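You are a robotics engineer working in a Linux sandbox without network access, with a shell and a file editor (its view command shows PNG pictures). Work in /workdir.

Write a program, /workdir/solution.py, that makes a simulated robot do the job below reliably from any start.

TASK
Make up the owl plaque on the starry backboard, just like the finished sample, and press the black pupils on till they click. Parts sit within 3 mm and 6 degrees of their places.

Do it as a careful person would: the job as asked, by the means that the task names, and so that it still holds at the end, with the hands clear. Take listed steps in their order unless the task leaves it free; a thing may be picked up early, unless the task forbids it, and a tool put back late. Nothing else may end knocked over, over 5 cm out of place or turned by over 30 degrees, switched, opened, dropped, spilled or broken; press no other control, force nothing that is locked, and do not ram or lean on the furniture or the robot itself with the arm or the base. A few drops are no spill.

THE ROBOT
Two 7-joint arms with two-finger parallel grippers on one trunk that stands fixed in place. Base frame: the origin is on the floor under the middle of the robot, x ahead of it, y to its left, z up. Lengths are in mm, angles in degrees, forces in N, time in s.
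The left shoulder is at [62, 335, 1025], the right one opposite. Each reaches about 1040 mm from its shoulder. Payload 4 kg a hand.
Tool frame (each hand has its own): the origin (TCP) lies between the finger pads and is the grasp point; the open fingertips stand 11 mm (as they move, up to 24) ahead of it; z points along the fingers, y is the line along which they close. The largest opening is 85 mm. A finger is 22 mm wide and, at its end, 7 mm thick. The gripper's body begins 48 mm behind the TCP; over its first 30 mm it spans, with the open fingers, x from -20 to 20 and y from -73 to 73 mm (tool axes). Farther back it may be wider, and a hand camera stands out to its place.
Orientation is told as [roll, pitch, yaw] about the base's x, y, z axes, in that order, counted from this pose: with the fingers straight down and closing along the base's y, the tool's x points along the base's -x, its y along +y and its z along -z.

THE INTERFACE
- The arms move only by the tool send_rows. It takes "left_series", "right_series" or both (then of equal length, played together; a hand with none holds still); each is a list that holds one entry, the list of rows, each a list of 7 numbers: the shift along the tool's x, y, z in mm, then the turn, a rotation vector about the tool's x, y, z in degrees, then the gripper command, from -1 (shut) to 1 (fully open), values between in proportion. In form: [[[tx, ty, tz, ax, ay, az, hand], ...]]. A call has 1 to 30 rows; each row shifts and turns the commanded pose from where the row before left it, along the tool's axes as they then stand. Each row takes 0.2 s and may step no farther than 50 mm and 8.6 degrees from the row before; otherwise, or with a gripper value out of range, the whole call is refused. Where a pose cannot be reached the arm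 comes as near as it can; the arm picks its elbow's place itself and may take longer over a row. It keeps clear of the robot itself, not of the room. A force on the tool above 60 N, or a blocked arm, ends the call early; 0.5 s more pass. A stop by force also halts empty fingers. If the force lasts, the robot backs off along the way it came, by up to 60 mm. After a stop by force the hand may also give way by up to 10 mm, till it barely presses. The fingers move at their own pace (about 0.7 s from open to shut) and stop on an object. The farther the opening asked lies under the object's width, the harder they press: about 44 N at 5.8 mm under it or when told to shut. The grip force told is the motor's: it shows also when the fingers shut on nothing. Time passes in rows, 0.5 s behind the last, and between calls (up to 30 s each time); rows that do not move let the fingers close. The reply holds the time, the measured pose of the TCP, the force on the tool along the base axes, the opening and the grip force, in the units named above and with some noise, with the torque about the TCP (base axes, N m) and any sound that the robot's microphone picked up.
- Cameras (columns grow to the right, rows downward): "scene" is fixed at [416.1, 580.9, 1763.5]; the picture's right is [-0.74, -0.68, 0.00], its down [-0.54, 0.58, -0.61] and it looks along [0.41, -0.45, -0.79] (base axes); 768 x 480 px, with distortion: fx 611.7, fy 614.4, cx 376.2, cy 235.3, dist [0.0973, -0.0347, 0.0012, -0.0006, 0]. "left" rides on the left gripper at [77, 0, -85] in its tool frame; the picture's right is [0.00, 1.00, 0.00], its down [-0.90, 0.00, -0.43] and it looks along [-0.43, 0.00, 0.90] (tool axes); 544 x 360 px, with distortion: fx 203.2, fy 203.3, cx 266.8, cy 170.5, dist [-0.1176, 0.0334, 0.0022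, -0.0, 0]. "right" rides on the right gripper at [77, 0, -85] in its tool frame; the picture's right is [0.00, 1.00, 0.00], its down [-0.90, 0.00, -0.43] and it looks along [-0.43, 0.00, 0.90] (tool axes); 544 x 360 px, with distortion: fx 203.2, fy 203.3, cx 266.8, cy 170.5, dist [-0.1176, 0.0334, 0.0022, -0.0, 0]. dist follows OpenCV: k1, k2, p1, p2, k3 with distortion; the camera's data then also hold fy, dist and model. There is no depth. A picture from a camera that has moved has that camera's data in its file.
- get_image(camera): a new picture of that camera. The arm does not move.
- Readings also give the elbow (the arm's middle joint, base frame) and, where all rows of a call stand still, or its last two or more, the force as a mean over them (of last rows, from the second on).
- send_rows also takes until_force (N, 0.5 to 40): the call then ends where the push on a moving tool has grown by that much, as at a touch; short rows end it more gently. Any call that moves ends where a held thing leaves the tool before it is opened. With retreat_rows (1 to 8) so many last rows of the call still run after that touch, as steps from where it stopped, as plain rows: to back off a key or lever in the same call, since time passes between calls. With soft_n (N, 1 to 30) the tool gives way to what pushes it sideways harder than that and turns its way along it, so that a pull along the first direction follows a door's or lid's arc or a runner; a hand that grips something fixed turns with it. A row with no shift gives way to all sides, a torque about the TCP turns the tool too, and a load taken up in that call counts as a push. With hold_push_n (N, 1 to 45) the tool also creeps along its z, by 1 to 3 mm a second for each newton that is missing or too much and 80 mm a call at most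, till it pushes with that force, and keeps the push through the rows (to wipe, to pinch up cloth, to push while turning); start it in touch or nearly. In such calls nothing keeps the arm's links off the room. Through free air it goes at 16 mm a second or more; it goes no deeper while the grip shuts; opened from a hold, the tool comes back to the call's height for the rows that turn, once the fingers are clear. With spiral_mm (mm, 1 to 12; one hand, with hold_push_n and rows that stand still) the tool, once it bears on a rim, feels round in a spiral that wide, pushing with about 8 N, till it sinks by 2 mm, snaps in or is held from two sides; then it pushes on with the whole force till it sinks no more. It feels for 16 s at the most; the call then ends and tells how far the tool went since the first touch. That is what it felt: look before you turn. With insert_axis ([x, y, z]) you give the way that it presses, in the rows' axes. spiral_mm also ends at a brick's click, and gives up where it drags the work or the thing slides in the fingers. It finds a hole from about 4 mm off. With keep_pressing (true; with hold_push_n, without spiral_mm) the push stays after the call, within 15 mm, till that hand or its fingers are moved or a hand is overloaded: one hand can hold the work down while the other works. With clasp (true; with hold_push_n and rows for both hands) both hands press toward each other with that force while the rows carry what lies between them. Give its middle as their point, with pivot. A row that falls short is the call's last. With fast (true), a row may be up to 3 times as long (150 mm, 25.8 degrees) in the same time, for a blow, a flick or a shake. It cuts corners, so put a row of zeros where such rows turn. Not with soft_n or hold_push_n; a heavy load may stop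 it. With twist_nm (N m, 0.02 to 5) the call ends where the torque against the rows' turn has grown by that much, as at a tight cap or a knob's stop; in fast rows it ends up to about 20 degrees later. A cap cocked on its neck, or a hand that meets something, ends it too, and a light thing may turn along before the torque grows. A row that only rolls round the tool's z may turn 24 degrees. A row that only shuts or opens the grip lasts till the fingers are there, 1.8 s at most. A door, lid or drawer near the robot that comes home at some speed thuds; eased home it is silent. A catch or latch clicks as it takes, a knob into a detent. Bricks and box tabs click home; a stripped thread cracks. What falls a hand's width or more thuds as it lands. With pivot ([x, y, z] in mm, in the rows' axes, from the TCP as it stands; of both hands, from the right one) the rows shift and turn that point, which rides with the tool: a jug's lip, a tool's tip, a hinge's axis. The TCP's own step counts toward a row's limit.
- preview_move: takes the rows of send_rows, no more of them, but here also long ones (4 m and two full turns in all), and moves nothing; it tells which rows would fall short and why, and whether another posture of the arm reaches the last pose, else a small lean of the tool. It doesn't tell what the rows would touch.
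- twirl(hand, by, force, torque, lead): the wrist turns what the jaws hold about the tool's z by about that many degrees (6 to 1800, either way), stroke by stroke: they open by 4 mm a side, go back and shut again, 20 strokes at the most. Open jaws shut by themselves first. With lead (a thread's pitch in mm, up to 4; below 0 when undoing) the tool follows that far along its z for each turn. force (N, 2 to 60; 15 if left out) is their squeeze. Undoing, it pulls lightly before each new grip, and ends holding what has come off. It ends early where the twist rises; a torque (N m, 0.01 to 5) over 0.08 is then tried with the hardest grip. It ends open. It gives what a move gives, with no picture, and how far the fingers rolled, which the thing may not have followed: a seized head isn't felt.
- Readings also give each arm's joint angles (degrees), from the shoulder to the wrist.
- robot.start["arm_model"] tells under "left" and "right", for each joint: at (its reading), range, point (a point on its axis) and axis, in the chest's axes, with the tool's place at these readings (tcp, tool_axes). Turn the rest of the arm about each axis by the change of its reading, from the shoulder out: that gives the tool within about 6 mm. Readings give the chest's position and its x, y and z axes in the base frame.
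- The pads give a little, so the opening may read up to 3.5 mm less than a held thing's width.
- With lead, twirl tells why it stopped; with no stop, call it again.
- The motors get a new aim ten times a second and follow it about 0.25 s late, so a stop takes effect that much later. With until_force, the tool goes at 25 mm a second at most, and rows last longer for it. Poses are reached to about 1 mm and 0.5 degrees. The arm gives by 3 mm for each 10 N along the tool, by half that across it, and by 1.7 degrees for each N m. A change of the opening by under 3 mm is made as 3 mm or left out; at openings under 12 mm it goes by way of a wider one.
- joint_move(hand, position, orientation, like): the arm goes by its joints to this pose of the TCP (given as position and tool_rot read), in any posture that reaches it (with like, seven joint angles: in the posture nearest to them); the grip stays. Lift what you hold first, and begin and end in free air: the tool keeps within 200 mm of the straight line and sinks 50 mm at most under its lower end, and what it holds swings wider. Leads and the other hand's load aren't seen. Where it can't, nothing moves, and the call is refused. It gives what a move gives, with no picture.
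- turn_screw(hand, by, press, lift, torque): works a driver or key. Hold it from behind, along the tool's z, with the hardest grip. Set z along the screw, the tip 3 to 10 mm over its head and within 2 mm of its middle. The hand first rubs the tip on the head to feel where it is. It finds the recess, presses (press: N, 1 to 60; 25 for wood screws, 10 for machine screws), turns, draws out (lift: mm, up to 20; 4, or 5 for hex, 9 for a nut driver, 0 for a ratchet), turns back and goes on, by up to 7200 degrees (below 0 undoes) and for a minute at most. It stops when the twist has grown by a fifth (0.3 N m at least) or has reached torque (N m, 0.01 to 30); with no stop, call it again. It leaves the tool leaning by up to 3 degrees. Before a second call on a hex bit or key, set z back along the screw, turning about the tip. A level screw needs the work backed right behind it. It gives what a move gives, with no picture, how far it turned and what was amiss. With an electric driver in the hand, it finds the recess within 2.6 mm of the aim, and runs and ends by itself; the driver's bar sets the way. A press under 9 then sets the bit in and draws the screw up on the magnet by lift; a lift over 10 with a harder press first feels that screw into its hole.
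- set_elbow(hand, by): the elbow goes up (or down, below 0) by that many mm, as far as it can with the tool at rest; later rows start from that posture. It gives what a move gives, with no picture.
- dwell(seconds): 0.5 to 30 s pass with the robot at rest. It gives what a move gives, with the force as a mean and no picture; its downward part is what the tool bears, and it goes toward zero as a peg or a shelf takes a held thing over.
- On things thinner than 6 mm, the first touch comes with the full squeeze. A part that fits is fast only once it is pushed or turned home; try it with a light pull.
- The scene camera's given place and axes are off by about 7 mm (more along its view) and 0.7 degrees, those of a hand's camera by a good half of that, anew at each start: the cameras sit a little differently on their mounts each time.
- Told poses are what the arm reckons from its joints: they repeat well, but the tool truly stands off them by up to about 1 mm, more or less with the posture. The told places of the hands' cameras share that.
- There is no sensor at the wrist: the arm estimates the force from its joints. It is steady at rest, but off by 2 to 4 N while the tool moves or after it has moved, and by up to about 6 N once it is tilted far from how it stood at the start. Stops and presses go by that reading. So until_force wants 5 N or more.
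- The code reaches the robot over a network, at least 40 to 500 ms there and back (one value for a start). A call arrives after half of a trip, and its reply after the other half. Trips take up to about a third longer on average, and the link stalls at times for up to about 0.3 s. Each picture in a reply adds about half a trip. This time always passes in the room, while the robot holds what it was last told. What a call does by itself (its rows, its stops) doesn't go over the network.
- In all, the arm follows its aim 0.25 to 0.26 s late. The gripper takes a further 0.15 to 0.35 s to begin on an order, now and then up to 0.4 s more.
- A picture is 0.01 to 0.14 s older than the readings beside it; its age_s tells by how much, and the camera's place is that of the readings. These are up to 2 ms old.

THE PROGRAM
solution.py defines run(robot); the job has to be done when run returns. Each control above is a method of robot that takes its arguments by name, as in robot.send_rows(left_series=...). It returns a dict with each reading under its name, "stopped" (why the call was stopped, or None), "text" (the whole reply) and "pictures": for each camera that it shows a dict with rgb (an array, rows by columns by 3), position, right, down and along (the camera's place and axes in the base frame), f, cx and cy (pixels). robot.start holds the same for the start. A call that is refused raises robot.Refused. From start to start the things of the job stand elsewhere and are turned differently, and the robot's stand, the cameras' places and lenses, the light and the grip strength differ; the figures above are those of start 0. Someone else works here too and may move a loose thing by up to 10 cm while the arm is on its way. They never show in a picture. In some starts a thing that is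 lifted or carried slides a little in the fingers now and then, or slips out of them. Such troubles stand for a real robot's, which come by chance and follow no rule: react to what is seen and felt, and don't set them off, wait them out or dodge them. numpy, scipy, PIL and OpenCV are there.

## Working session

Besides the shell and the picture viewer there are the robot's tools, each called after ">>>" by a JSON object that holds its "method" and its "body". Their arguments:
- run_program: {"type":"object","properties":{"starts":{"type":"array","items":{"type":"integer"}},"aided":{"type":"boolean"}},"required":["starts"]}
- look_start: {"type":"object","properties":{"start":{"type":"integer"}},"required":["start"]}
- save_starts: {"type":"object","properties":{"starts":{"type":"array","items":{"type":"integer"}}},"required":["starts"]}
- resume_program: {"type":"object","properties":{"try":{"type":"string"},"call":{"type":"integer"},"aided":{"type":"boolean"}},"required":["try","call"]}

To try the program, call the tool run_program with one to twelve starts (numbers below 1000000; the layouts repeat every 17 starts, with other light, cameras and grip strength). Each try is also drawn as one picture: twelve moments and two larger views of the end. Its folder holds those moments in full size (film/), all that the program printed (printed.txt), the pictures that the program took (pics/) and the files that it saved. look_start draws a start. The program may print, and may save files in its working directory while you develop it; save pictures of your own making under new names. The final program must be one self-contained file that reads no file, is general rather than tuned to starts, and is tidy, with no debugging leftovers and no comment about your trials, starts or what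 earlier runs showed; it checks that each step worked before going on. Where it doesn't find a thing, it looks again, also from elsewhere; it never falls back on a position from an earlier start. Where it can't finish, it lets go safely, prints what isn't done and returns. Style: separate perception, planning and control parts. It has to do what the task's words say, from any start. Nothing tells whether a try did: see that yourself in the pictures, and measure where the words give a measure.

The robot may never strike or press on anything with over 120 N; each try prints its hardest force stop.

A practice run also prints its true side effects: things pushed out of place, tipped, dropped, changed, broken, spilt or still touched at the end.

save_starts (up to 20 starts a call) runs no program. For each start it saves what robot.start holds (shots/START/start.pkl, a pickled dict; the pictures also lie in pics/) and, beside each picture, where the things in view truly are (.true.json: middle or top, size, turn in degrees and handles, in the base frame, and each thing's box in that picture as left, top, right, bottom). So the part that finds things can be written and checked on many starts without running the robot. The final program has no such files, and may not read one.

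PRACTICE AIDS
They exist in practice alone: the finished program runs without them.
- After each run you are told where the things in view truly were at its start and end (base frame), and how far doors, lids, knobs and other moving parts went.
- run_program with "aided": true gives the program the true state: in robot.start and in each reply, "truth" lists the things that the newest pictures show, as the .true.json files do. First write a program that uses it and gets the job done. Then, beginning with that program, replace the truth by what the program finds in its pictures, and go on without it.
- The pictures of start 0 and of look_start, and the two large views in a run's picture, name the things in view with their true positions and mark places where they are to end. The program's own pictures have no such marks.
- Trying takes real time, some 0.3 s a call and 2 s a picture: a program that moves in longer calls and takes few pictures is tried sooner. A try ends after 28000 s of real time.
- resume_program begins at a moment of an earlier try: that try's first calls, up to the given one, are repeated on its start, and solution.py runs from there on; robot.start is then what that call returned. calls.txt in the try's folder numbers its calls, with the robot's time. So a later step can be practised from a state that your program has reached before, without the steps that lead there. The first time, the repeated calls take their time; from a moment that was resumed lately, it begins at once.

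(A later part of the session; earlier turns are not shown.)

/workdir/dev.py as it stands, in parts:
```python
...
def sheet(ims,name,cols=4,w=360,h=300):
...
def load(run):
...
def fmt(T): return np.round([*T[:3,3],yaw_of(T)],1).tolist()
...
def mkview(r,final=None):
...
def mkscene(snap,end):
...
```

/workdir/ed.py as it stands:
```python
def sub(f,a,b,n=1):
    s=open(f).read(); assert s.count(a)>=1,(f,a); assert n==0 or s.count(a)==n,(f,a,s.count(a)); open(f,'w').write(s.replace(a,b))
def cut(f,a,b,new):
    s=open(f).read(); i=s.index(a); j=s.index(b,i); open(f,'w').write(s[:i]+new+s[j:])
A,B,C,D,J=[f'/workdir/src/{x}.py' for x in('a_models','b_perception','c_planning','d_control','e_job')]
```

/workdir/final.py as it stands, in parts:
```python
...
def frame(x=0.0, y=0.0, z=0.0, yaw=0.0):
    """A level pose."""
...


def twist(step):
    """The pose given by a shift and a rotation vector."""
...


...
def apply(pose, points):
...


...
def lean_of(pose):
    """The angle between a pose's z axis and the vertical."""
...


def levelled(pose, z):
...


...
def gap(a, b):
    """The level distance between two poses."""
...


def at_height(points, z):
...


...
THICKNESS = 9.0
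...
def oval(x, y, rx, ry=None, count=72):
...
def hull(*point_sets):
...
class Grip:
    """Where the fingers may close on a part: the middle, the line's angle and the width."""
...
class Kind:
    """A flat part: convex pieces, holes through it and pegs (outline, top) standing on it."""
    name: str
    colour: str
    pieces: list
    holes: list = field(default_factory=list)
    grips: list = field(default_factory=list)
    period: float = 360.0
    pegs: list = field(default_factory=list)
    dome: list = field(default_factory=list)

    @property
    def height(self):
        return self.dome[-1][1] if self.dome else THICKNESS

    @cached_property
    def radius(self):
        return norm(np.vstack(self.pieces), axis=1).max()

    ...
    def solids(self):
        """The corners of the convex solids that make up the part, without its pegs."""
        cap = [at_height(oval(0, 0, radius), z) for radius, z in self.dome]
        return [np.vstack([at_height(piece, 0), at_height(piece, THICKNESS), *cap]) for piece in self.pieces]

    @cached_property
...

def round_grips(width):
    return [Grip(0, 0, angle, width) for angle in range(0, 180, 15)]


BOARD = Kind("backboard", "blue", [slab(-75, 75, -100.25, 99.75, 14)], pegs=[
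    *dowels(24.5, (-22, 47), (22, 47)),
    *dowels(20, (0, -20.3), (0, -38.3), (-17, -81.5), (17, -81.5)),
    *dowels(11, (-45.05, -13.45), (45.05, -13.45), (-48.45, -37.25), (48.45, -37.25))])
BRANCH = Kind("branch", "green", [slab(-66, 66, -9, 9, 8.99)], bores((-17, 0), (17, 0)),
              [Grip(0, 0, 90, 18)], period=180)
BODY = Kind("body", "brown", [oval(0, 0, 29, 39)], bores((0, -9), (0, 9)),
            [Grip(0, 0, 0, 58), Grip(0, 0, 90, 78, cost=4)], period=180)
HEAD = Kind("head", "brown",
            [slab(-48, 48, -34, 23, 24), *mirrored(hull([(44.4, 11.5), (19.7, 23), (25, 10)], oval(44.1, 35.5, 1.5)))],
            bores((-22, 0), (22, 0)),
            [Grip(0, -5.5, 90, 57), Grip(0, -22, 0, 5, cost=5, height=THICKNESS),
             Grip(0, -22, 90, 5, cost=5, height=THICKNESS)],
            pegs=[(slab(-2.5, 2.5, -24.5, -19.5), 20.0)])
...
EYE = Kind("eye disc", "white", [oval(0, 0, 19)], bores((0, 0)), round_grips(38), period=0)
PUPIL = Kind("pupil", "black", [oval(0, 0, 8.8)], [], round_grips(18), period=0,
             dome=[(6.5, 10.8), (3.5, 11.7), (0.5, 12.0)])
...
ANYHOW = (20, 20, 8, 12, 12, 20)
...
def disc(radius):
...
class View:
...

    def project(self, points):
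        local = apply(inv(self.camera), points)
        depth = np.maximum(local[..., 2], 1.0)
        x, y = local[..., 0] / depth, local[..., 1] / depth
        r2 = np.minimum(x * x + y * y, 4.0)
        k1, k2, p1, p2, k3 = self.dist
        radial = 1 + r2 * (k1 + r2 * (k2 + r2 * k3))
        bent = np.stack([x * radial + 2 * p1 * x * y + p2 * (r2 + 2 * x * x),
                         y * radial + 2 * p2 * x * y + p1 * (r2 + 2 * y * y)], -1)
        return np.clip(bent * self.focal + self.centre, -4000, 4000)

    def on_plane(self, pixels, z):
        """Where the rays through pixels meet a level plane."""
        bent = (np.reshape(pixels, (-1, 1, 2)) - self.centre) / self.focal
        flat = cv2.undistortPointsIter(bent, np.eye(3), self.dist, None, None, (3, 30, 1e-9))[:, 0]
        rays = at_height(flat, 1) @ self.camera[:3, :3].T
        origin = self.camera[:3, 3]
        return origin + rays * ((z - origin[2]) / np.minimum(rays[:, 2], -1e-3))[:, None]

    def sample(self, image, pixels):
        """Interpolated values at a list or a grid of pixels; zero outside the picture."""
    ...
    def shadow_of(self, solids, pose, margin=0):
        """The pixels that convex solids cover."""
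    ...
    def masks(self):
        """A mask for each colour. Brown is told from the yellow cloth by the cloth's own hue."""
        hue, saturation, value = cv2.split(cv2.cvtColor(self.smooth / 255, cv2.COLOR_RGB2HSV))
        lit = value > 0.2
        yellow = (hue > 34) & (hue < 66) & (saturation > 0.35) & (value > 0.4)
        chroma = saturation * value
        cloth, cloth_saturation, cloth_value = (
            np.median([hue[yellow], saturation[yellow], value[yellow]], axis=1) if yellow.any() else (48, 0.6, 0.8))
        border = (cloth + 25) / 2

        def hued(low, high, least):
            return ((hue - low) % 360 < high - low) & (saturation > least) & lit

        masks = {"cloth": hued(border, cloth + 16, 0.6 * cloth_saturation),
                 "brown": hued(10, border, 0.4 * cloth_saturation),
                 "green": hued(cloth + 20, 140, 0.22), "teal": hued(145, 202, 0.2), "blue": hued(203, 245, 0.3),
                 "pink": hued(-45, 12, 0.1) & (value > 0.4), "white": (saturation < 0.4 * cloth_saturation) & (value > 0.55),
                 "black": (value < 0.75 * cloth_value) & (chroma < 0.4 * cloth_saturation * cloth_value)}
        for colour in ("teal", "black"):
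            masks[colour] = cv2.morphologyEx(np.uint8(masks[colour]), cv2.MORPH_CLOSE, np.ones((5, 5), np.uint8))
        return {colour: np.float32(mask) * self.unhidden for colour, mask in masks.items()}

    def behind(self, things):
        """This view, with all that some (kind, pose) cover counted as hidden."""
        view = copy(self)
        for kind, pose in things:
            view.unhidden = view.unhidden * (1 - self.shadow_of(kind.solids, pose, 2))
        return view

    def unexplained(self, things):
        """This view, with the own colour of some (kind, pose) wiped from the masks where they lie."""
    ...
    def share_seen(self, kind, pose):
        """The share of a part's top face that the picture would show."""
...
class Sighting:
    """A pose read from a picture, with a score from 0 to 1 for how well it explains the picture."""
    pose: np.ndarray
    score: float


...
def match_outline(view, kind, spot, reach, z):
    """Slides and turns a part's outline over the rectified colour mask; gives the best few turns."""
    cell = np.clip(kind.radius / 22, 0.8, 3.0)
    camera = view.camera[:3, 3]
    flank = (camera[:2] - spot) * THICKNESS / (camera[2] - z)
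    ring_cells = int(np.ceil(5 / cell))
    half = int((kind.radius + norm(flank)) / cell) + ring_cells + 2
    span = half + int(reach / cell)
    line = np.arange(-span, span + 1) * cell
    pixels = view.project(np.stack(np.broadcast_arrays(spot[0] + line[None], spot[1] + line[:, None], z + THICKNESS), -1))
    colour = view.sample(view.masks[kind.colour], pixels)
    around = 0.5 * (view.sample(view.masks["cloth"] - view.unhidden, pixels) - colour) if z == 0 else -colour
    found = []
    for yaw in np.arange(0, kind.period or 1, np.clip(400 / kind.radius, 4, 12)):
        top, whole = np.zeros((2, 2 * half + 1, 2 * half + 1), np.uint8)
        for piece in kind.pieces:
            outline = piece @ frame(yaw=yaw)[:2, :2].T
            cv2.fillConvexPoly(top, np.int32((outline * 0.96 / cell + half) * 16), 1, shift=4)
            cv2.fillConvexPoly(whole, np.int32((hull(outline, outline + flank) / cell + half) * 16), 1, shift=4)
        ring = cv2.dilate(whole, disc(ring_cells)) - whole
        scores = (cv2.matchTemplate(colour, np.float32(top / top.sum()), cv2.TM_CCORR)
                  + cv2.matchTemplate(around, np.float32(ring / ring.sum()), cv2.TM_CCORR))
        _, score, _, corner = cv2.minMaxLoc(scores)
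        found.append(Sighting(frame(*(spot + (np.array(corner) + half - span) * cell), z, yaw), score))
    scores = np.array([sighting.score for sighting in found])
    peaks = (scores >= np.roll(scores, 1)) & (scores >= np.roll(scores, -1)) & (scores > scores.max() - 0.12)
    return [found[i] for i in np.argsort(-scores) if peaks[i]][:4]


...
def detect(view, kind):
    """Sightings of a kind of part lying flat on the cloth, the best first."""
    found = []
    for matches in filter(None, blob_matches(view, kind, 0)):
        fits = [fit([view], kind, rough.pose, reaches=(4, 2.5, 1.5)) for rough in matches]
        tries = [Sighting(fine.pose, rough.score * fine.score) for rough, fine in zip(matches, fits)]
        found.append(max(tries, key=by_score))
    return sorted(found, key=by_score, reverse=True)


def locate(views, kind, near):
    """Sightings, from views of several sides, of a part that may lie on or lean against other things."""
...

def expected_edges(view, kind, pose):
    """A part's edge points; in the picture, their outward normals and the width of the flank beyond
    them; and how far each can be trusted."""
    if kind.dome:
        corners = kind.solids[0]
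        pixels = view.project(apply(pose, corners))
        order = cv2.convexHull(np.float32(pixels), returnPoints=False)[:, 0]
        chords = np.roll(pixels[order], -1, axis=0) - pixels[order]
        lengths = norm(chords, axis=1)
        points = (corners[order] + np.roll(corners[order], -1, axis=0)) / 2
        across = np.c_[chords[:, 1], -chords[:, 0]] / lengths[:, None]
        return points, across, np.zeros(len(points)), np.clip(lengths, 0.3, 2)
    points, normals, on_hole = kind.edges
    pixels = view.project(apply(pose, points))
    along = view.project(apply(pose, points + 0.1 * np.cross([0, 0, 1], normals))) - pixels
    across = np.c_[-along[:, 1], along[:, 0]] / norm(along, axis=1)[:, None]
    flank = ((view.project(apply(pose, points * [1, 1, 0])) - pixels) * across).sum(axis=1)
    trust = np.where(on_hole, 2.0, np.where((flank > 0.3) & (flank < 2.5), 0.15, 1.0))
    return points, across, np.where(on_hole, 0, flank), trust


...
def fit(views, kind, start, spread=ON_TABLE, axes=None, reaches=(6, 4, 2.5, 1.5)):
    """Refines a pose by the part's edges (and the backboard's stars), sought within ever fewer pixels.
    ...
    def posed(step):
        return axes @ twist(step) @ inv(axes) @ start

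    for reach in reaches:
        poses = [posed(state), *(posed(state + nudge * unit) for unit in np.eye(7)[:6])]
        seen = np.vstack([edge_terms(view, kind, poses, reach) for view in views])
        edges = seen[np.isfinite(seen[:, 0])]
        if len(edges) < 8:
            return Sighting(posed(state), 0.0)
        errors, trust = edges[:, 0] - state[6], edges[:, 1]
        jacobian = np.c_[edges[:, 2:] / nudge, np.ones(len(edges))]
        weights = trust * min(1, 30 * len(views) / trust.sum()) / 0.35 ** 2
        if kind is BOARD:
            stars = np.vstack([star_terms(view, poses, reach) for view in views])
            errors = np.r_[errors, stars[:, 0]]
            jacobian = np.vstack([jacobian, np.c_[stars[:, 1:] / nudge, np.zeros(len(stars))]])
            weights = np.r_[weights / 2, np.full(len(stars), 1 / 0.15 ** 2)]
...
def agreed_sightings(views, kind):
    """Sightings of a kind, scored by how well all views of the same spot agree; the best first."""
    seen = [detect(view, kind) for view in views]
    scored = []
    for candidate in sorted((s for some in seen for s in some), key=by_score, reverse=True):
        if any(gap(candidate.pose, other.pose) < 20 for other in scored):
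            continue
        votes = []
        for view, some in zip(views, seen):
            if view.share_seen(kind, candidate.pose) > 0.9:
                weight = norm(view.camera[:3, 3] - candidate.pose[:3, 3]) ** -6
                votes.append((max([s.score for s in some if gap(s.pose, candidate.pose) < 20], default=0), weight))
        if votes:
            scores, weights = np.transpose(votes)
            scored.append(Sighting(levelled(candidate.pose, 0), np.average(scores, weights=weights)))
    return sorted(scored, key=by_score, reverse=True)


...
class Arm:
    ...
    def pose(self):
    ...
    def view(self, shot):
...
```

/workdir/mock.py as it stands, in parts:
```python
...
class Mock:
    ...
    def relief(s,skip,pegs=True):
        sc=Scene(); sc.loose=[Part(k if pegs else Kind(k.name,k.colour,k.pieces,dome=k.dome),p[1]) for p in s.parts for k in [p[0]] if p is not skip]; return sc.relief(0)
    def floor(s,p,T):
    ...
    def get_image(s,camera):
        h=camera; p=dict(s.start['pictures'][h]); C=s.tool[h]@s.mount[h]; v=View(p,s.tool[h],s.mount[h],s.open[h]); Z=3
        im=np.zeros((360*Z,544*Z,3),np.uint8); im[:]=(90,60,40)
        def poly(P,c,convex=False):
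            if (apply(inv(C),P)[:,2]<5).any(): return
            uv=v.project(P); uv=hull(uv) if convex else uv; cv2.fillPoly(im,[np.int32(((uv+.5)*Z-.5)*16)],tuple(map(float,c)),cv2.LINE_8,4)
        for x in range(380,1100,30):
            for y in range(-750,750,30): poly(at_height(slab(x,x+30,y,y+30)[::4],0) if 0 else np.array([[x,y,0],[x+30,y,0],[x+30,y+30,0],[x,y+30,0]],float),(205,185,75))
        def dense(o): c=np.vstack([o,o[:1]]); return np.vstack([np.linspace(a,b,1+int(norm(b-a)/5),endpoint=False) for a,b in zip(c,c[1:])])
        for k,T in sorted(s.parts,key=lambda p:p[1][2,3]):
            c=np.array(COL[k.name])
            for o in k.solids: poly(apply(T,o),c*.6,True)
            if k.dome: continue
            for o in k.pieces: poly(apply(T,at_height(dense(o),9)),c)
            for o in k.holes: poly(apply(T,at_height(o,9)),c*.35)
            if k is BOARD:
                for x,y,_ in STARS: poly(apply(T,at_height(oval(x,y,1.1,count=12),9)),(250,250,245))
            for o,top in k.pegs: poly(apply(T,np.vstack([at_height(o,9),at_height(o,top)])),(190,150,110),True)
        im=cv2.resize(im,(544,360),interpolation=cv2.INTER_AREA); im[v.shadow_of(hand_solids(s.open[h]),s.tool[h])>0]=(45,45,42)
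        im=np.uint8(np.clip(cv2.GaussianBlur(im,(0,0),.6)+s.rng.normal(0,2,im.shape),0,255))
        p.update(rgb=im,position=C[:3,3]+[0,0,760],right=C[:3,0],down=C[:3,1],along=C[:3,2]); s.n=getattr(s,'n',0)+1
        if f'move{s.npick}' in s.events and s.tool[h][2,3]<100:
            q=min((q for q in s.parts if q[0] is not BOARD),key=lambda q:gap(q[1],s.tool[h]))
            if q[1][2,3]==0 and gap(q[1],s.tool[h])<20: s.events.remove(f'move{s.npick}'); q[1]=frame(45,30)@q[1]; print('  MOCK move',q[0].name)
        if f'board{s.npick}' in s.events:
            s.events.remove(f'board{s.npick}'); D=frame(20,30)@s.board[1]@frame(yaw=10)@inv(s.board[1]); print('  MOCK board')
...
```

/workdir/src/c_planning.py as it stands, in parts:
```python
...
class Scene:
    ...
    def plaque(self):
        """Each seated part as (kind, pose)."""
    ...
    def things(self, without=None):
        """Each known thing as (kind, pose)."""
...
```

View /workdir/v/a.png

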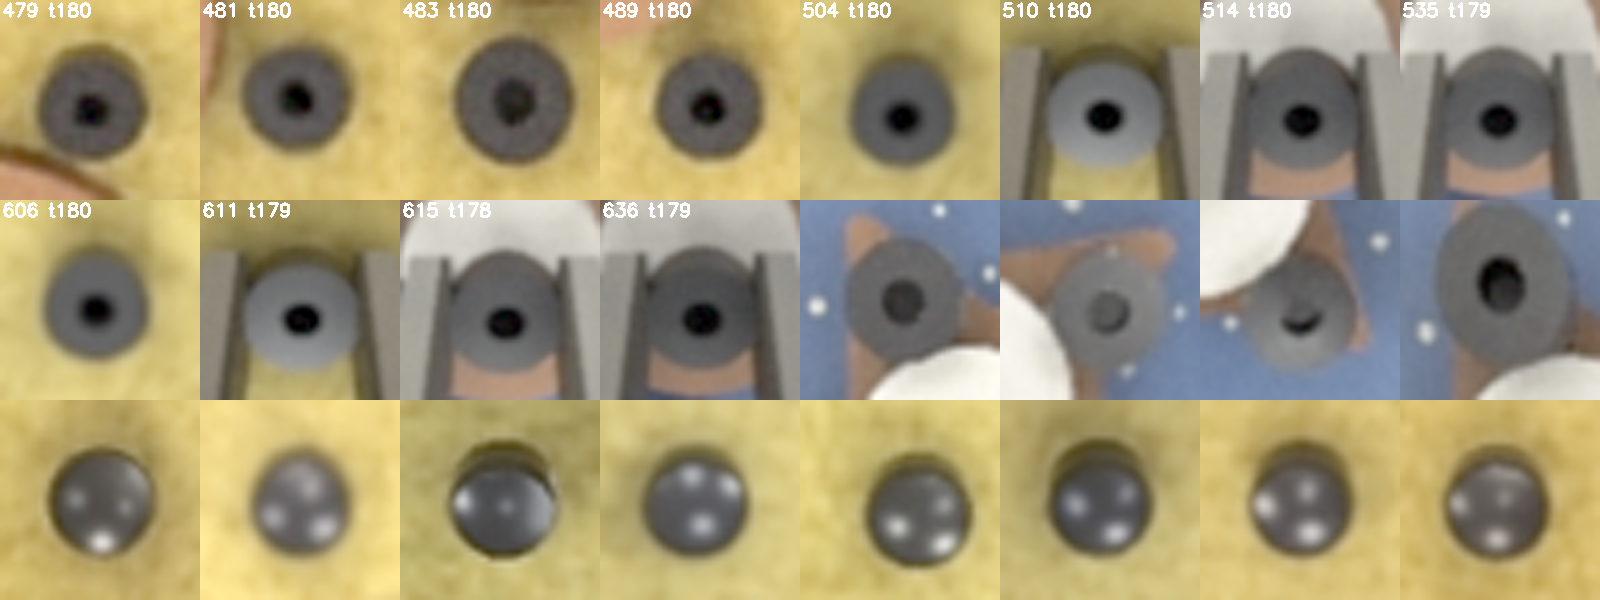

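```bash
cd /workdir && python3 - <<'E'
from ed import *
# ---------- models
sub(A,'''    """A flat part: convex pieces, holes through it and pegs (outline, top) standing on it."""''',
'''    """A flat part: convex pieces, holes through it and pegs (outline, top) standing on it.
    A rounded part also has the corners of its body."""''')
sub(A,"    dome: list = field(default_factory=list)\n","    body: np.ndarray = None\n")
sub(A,"""        return self.dome[-1][1] if self.dome else THICKNESS
""","""        return self.solids[0][:, 2].max()
""")
sub(A,"""        cap = [at_height(oval(0, 0, radius), z) for radius, z in self.dome]
        return [np.vstack([at_height(piece, 0), at_height(piece, THICKNESS), *cap]) for piece in self.pieces]
""","""        if self.body is not None:
            return [self.body]
        return [np.vstack([at_height(piece, 0), at_height(piece, THICKNESS)]) for piece in self.pieces]
""")
sub(A,'''def round_grips(width):
    return [Grip(0, 0, angle, width) for angle in range(0, 180, 15)]
''','''def round_grips(width):
    return [Grip(0, 0, angle, width) for angle in range(0, 180, 15)]


def domed_button(roll, grips, period):
    """A pupil that lies rolled from upright by an angle, its dome going toward x."""
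    rings = [(8.8, -6), (8.8, 3), (6.5, 4.8), (3.5, 5.7), (0.5, 6)]
    body = apply(twist([0, 0, 0, 0, roll, 0]), np.vstack([at_height(oval(0, 0, radius), z) for radius, z in rings]))
    body[:, 2] -= body[:, 2].min()
    return Kind("pupil", "black", [hull(body[:, :2])], [], grips, period, body=body)
''')
cut(A,'PUPIL = Kind("pupil"','\nSTARS =','''PUPIL = domed_button(0, round_grips(18), period=0)
PUPIL_ON_SIDE = domed_button(90, [Grip(0, 0, 90, 18), Grip(0, 0, 0, 12, cost=1)], period=360)
PUPIL_UPTURNED = domed_button(180, round_grips(18), period=0)
OVERTURNED = (PUPIL_ON_SIDE, PUPIL_UPTURNED)
''')
# ---------- perception
sub(B,'''    """A pose read from a picture, with a score from 0 to 1 for how well it explains the picture."""
''','''    """A part's pose as read from pictures, with a score from 0 to 1 for how well it explains them."""
    kind: Kind
''')
sub(B,"found.append(Sighting(frame(","found.append(Sighting(kind, frame(")
sub(B,"Sighting(fine.pose,","Sighting(kind, fine.pose,")
sub(B,"Sighting(posed(state),","Sighting(kind, posed(state),",2)
sub(B,"Sighting(levelled(candidate.pose","Sighting(kind, levelled(candidate.pose")
sub(B,"    if kind.dome:\n        corners = kind.solids[0]\n","    if kind.body is not None:\n        corners = kind.body\n")
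sub(B,'''def expected_edges(''','''def shows_hole(views, pose):
    """Whether the top of a pupil is darker in the middle: then it is its flat back, with the hole."""
    def brightness(view, radius):
        ring = apply(pose, at_height(oval(0, 0, radius, count=16), PUPIL.height))
        return view.sample(view.smooth, view.project(ring)).mean(axis=1) + 1

    return np.median([brightness(view, 1.2).mean() / np.percentile(brightness(view, 5.8), 25) for view in views]) < 0.85


def locate_pupil(views, near):
    """Sightings of a pupil, upright, on its side or upside down; the best first."""
    upturned = [sighting for sighting in locate(views, PUPIL_UPTURNED, near) if shows_hole(views, sighting.pose)]
    others = [sighting for kind in (PUPIL, PUPIL_ON_SIDE) for sighting in locate(views, kind, near)]
    return sorted(upturned + others, key=lambda s: s.score + 0.15 * (s.kind is PUPIL_UPTURNED), reverse=True)


def expected_edges(''')
E
sed -i "s/dome=k.dome/body=k.body/; s/if k.dome: continue/if k.body is not None: continue/" mock.py
cat > t15.py <<'E'
from dev import *
def ratio(views,pose):
    def b(view,radius): return view.sample(view.smooth,view.project(apply(pose,at_height(oval(0,0,radius,count=16),12)))).mean(axis=1)+1
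    return [round(float(b(v,1.2).mean()/np.percentile(b(v,5.8),25)),2) for v in views]
N={PUPIL:'up',PUPIL_ON_SIDE:'side',PUPIL_UPTURNED:'down'}
for run,i in(('012_start7/',575),('012_start14/',102),('012_start11/',561),('012_start11/',570),('014_start9/',486)):
    R=load(run); shots=[r for r in R[:i] if r[0]=='shot'][-3:]; sc=mkscene(shots[-1][3]['scene'],R[-1]); V=[mkview(r).unexplained(sc.things()) for r in shots]
    near=frame(*eval(R[i][1].split('near ')[1].split(':')[0])[:2]); t=time.time()
    L=locate_pupil(V,near); print(run,'%.1fs'%(time.time()-t),[(N[s.kind],fmt(s.pose),round(lean_of(s.pose)),round(float(s.score),2)) for s in L[:1]])
    for k in N:
        for s in locate(V,k,near)[:1]: print('    ',N[k],fmt(s.pose),round(lean_of(s.pose)),round(float(s.score),2),ratio(V,s.pose))
up=[]
for d in glob.glob('runs/01[24]_start*'):
    R=load(d[5:]+'/')
    if '014_start9' in d: R=R[:470]
    for r in R:
        if r[0]=='shot' and r[3]['by'][1] in('approach','tour') and r[3]['scene']:
            v=mkview(r)
            for n,T in r[3]['scene']['loose']:
                if n=='pupil' and v.share_seen(PUPIL,T)>.99 and gap(T,v.camera)<170:
                    s=fit([v],PUPIL_UPTURNED,T,ANYHOW)
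                    if s.score>.6: up+=ratio([v],s.pose)
print(len(up),np.percentile(up,[0,1,5,50]))
E
python3 t15.py
```

```text
012_start7/ 1.7s [('side', [542.1, -199.7, -2.2, 76.7], 33, 0.62)]
     up [544.7, -196.9, 0.6, -9.5] 0 0.6 [1.21, 1.07, 1.17]
     side [542.1, -199.7, -2.2, 76.7] 33 0.62 [1.1, 1.07, 1.04]
     down [545.0, -197.5, -0.7, -8.3] 0 0.6 [1.08, 1.12, 1.25]
012_start14/ 4.0s [('side', [668.2, 80.8, -3.7, 59.7], 31, 0.98)]
     up [668.7, 84.2, 0.1, -15.3] 0 0.97 [0.88, 1.07, 1.1]
     side [668.2, 80.8, -3.7, 59.7] 31 0.98 [0.97, 1.02, 1.0]
     down [668.2, 83.8, -1.2, -2.9] 0 0.93 [1.06, 1.1, 1.12]
012_start11/ 0.9s []
012_start11/ 1.1s [('side', [450.7, -8.8, 21.6, 2.2], 40, 0.59)]
     up [454.6, -2.6, 19.1, 6.0] 43 0.53 [0.99, 1.04, 1.0]
     side [450.7, -8.8, 21.6, 2.2] 40 0.59 [0.99, 1.0, 1.0]
014_start9/ 4.2s [('down', [713.5, 58.9, 0.7, 8.8], 0, 0.97)]
     up [713.2, 59.6, 3.4, 2.1] 6 0.99 [0.26, 0.14, 0.28]
     side [716.3, 54.9, 2.5, 112.4] 42 0.93 [0.66, 0.67, 0.84]
     down [713.5, 58.9, 0.7, 8.8] 0 0.97 [0.17, 0.13, 0.29]
116 [0.95   0.9515 1.0025 1.27  ]
```

```bash
cd /workdir && cat > t16.py <<'E'
from dev import *
ims=[]
for run,i in(('012_start7/',575),('012_start11/',561)):
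    R=load(run); shots=[r for r in R[:i] if r[0]=='shot'][-3:]; sc=mkscene(shots[-1][3]['scene'],R[-1]); V=[mkview(r).unexplained(sc.things()) for r in shots]
    print([(k.name,fmt(T)) for k,T in sc.things() if k is PUPIL])
    for v in V:
        im=v.rgb[:,:,::-1].copy(); im[v.masks['black']>0]=(255,0,255); ims.append(im)
sheet(ims,'v/a.png',3,544,360)
E
python3 t16.py
```

```text
[('pupil', [567.7, 103.3, 27.3, -96.8])]
[('pupil', [643.3, -65.7, 27.0, -91.8])]
```

View /workdir/v/a.png

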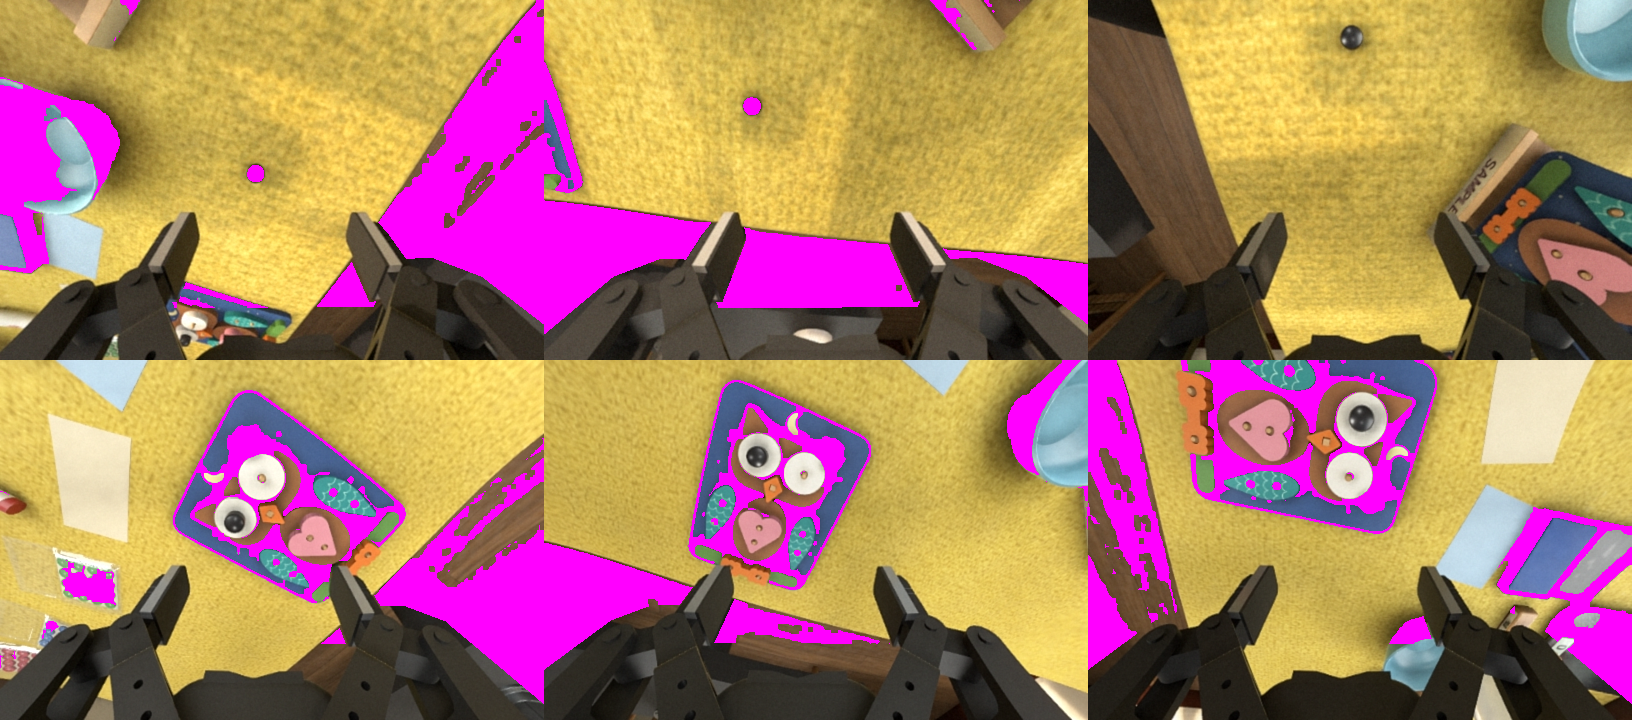

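```bash
cd /workdir && python3 - <<'E'
from ed import *
cut(B,"    def project(self, points):","    def on_plane(",'''    def project(self, points):
        """The pixels of points. Those far out of the picture keep only their direction."""
        local = apply(inv(self.camera), points)
        flat = local[..., :2] / np.maximum(local[..., 2:], 1.0)
        beyond = np.maximum(norm(flat, axis=-1, keepdims=True) / 2, 1)
        x, y = np.moveaxis(flat / beyond, -1, 0)
        r2 = x * x + y * y
        k1, k2, p1, p2, k3 = self.dist
        radial = 1 + r2 * (k1 + r2 * (k2 + r2 * k3))
        bent = np.stack([x * radial + 2 * p1 * x * y + p2 * (r2 + 2 * x * x),
                         y * radial + 2 * p2 * x * y + p1 * (r2 + 2 * y * y)], -1)
        return bent * np.minimum(beyond, 10) * self.focal + self.centre

''')
E
cat > t17.py <<'E'
from dev import *
for d in sorted(glob.glob('runs/014_start*')+glob.glob('runs/012_start[1235]')+glob.glob('runs/012_start1[0125]')):
    R=load(d[5:]+'/'); r=[r for r in R if r[0]=='shot' and r[3]['scene'] and any('pupil' in n for n,T in r[3]['scene']['seated'])][0]
    v=mkview(r); sc=mkscene(r[3]['scene'],R[-1]); h,s,val=cv2.split(cv2.cvtColor(v.smooth/255,cv2.COLOR_RGB2HSV))
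    T=[T for k,T in sc.plaque() if k is PUPIL][0]; m=cv2.erode(v.shadow_of(PUPIL.solids,T),disc(2))>0
    b=v.shadow_of(BOARD.solids,sc.board)*v.behind(sc.plaque()).unhidden; b=cv2.erode(b,disc(1))>0; b&=(h>190)&(h<260)
    T=[T for k,T in sc.plaque() if k is HEAD][0]; w=v.shadow_of(HEAD.solids,T)*v.behind([x for x in sc.plaque() if x[1][2,3]>15]).unhidden>0
    q=lambda a,m,p:np.percentile(a[m],p).round(2).tolist()
    print(d[5:],'pupil s',q(s,m,[50,90]),'v',q(val,m,[10,50,90]),'| blue s',q(s,b,[2,10,50]),'v',q(val,b,[2,50]),'| head s',q(s,w,[5,50]),'v',q(val,w,[5,50]))
E
python3 t17.py
```

```text
012_start1 pupil s [0.05, 0.13] v [0.16, 0.22, 0.42] | blue s [0.22, 0.4, 0.46] v [0.35, 0.46] | head s [0.15, 0.46] v [0.24, 0.49]
012_start10 pupil s [0.14, 0.21] v [0.16, 0.21, 0.31] | blue s [0.17, 0.35, 0.42] v [0.31, 0.45] | head s [0.19, 0.56] v [0.31, 0.5]
012_start11 pupil s [0.08, 0.14] v [0.17, 0.2, 0.31] | blue s [0.22, 0.38, 0.46] v [0.37, 0.51] | head s [0.16, 0.51] v [0.3, 0.53]
012_start12 pupil s [0.15, 0.25] v [0.22, 0.31, 0.55] | blue s [0.16, 0.31, 0.39] v [0.31, 0.6] | head s [0.2, 0.56] v [0.36, 0.66]
012_start15 pupil s [0.07, 0.1] v [0.2, 0.26, 0.47] | blue s [0.24, 0.41, 0.48] v [0.37, 0.53] | head s [0.13, 0.42] v [0.27, 0.51]
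012_start2 pupil s [0.1, 0.2] v [0.25, 0.31, 0.53] | blue s [0.22, 0.38, 0.43] v [0.49, 0.64] | head s [0.15, 0.52] v [0.4, 0.68]
012_start3 pupil s [0.04, 0.09] v [0.23, 0.28, 0.51] | blue s [0.18, 0.35, 0.43] v [0.4, 0.63] | head s [0.18, 0.48] v [0.48, 0.66]
012_start5 pupil s [0.04, 0.1] v [0.17, 0.21, 0.38] | blue s [0.21, 0.39, 0.45] v [0.34, 0.52] | head s [0.18, 0.51] v [0.34, 0.54]
014_start0 pupil s [0.08, 0.1] v [0.15, 0.19, 0.3] | blue s [0.31, 0.44, 0.5] v [0.31, 0.45] | head s [0.1, 0.43] v [0.28, 0.4]
014_start11 pupil s [0.07, 0.15] v [0.17, 0.21, 0.32] | blue s [0.22, 0.38, 0.46] v [0.36, 0.51] | head s [0.18, 0.51] v [0.34, 0.52]
014_start13 pupil s [0.07, 0.11] v [0.16, 0.19, 0.3] | blue s [0.22, 0.42, 0.51] v [0.26, 0.47] | head s [0.16, 0.46] v [0.27, 0.45]
014_start14 pupil s [0.1, 0.18] v [0.21, 0.27, 0.46] | blue s [0.15, 0.33, 0.42] v [0.42, 0.54] | head s [0.17, 0.52] v [0.37, 0.59]
014_start16 pupil s [0.11, 0.18] v [0.2, 0.25, 0.41] | blue s [0.2, 0.36, 0.42] v [0.39, 0.55] | head s [0.18, 0.55] v [0.38, 0.6]
014_start4 pupil s [0.05, 0.11] v [0.19, 0.27, 0.41] | blue s [0.26, 0.43, 0.48] v [0.41, 0.59] | head s [0.17, 0.53] v [0.41, 0.62]
014_start6 pupil s [0.06, 0.14] v [0.19, 0.27, 0.4] | blue s [0.12, 0.33, 0.43] v [0.33, 0.53] | head s [0.2, 0.54] v [0.42, 0.6]
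014_start8 pupil s [0.09, 0.12] v [0.16, 0.21, 0.42] | blue s [0.28, 0.42, 0.5] v [0.35, 0.53] | head s [0.14, 0.37] v [0.2, 0.48]
014_start9 pupil s [0.03, 0.1] v [0.16, 0.23, 0.34] | blue s [0.21, 0.37, 0.45] v [0.3, 0.47] | head s [0.15, 0.49] v [0.34, 0.49]
```

```bash
cd /workdir && cat > t18.py <<'E'
from dev import *
import sys
# pupils in the survey: scores of the true ones and of the best false one
out=[]
for d in sorted(glob.glob('runs/01[24]_start*')):
    R=load(d[5:]+'/'); S=[r for r in R if r[0]=='shot' and r[3]['by'][0]=='survey'][:12]; V=[mkview(r,R[-1][4]) for r in S]
    T={tuple(x['centre'][:2]) for r in S for x in r[3]['truth'] if 'pupil' in x['name']}
    A=agreed_sightings(V,PUPIL); tr=[s.score for s in A if any(norm(s.pose[:2,3]-t)<10 for t in T)]; fa=[s.score for s in A if not any(norm(s.pose[:2,3]-t)<10 for t in T)]
    out.append('%.2f/%.2f'%(min(tr[:2]) if len(tr)>1 else 0,max(fa,default=0)))
print(' '.join(out))
E
python3 t18.py & 
sleep 3; python3 - <<'E'
from ed import *
cut(B,"        masks = {\"cloth\"","    def behind(",'''        neutral = (saturation < 0.3) | ((hue > border) & (hue < cloth + 30))
        masks = {"cloth": hued(border, cloth + 16, 0.6 * cloth_saturation),
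                 "brown": hued(10, border, 0.4 * cloth_saturation),
                 "green": hued(cloth + 20, 140, 0.22), "teal": hued(145, 202, 0.2), "blue": hued(203, 245, 0.3),
                 "pink": hued(-45, 12, 0.1) & (value > 0.4),
                 "white": (saturation < 0.4 * cloth_saturation) & (value > 0.55),
                 "black": neutral & (value < 0.75 * cloth_value) & (chroma < 0.4 * cloth_saturation * cloth_value)}
        for colour in ("teal", "black"):
            masks[colour] = cv2.morphologyEx(np.uint8(masks[colour]), cv2.MORPH_CLOSE, np.ones((5, 5), np.uint8))
        masks["black"] = cv2.morphologyEx(masks["black"], cv2.MORPH_OPEN, disc(2))
        return {colour: np.float32(mask) * self.unhidden for colour, mask in masks.items()}

''')
cut(B,"def locate_pupil(","def expected_edges(",'''def locate_pupil(views, near):
    """Sightings of a pupil, upright, on its side or upside down; the likeliest first.

    Its outline is much the same in every posture, so the hole and a level pose speak for one.
    """
    upturned = [sighting for sighting in locate(views, PUPIL_UPTURNED, near) if shows_hole(views, sighting.pose)]
    others = [sighting for kind in (PUPIL, PUPIL_ON_SIDE) for sighting in locate(views, kind, near)]
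    return sorted(upturned + others, reverse=True,
                  key=lambda s: s.score + 0.15 * (s.kind is PUPIL_UPTURNED) - lean_of(s.pose) / 200)


''')
E
python3 t18.py > /tmp/new.txt; wait; cat /tmp/new.txt; sed -i 's/^up=\[\]/raise SystemExit/' t15.py; python3 t15.py; python3 t16.py
```

```text
0.80/0.56 0.84/0.43 0.81/0.38 0.85/0.31 0.78/0.24 0.83/0.41 0.81/0.44 0.72/0.22 0.75/0.18 0.84/0.18 0.81/0.19 0.79/0.28 0.88/0.21 0.81/0.21 0.84/0.20 0.78/0.26 0.82/0.37 0.77/0.24 0.83/0.15 0.87/0.35 0.79/0.22
0.77/0.42 0.82/0.31 0.77/0.40 0.81/0.63 0.74/0.52 0.79/0.43 0.76/0.54 0.69/0.22 0.70/0.50 0.81/0.22 0.78/0.29 0.74/0.48 0.85/0.26 0.77/0.21 0.80/0.36 0.75/0.69 0.80/0.54 0.73/0.57 0.80/0.32 0.83/0.34 0.74/0.51
012_start7/ 5.4s [('up', [544.6, -196.7, 0.1, -8.6], 0, 0.94)]
     up [544.6, -196.7, 0.1, -8.6] 0 0.94 [1.22, 1.07, 1.15]
     side [542.9, -199.5, -3.5, 80.2] 30 0.94 [1.16, 1.07, 1.02]
     down [544.7, -197.1, -1.4, -4.5] 0 0.93 [1.09, 1.13, 1.19]
012_start14/ 11.4s [('up', [668.7, 84.2, 0.1, 2.6], 0, 0.97)]
     up [668.7, 84.2, 0.1, 2.6] 0 0.97 [0.87, 1.06, 1.1]
     side [664.7, 80.0, -2.2, -121.1] 32 0.97 [0.86, 0.97, 1.0]
     down [668.2, 83.8, -1.1, 5.9] 0 0.93 [1.06, 1.14, 1.1]
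012_start11/ 4.9s [('down', [663.2, -127.0, 19.0, -0.7], 6, 0.86)]
     up [663.1, -126.8, 21.9, 0.4] 7 0.82 [0.38, 0.6, 0.52]
     side [666.0, -123.5, 20.8, -127.4] 42 0.75 [0.81, 0.84, 1.05]
     down [663.2, -127.0, 19.0, -0.7] 6 0.86 [0.37, 0.63, 0.59]
012_start11/ 7.3s [('down', [663.5, -128.9, 17.9, -6.0], 13, 0.8)]
     up [663.1, -128.4, 20.9, 1.9] 13 0.8 [0.2, 0.49, 0.12]
     side [663.0, -120.0, 21.4, 89.9] 43 0.78 [0.12, 0.32, 0.13]
     down [663.5, -128.9, 17.9, -6.0] 13 0.8 [0.24, 0.53, 0.17]
014_start9/ 11.9s [('down', [713.5, 58.9, 0.7, 0.9], 0, 0.97)]
     up [713.2, 59.6, 3.5, 1.0] 6 1.0 [0.26, 0.14, 0.28]
     side [715.7, 54.5, 2.6, 119.4] 43 0.92 [0.68, 0.67, 0.81]
     down [713.5, 58.9, 0.7, 0.9] 0 0.97 [0.16, 0.13, 0.29]
[('pupil', [567.7, 103.3, 27.3, -96.8])]
[('pupil', [643.3, -65.7, 27.0, -91.8])]
```

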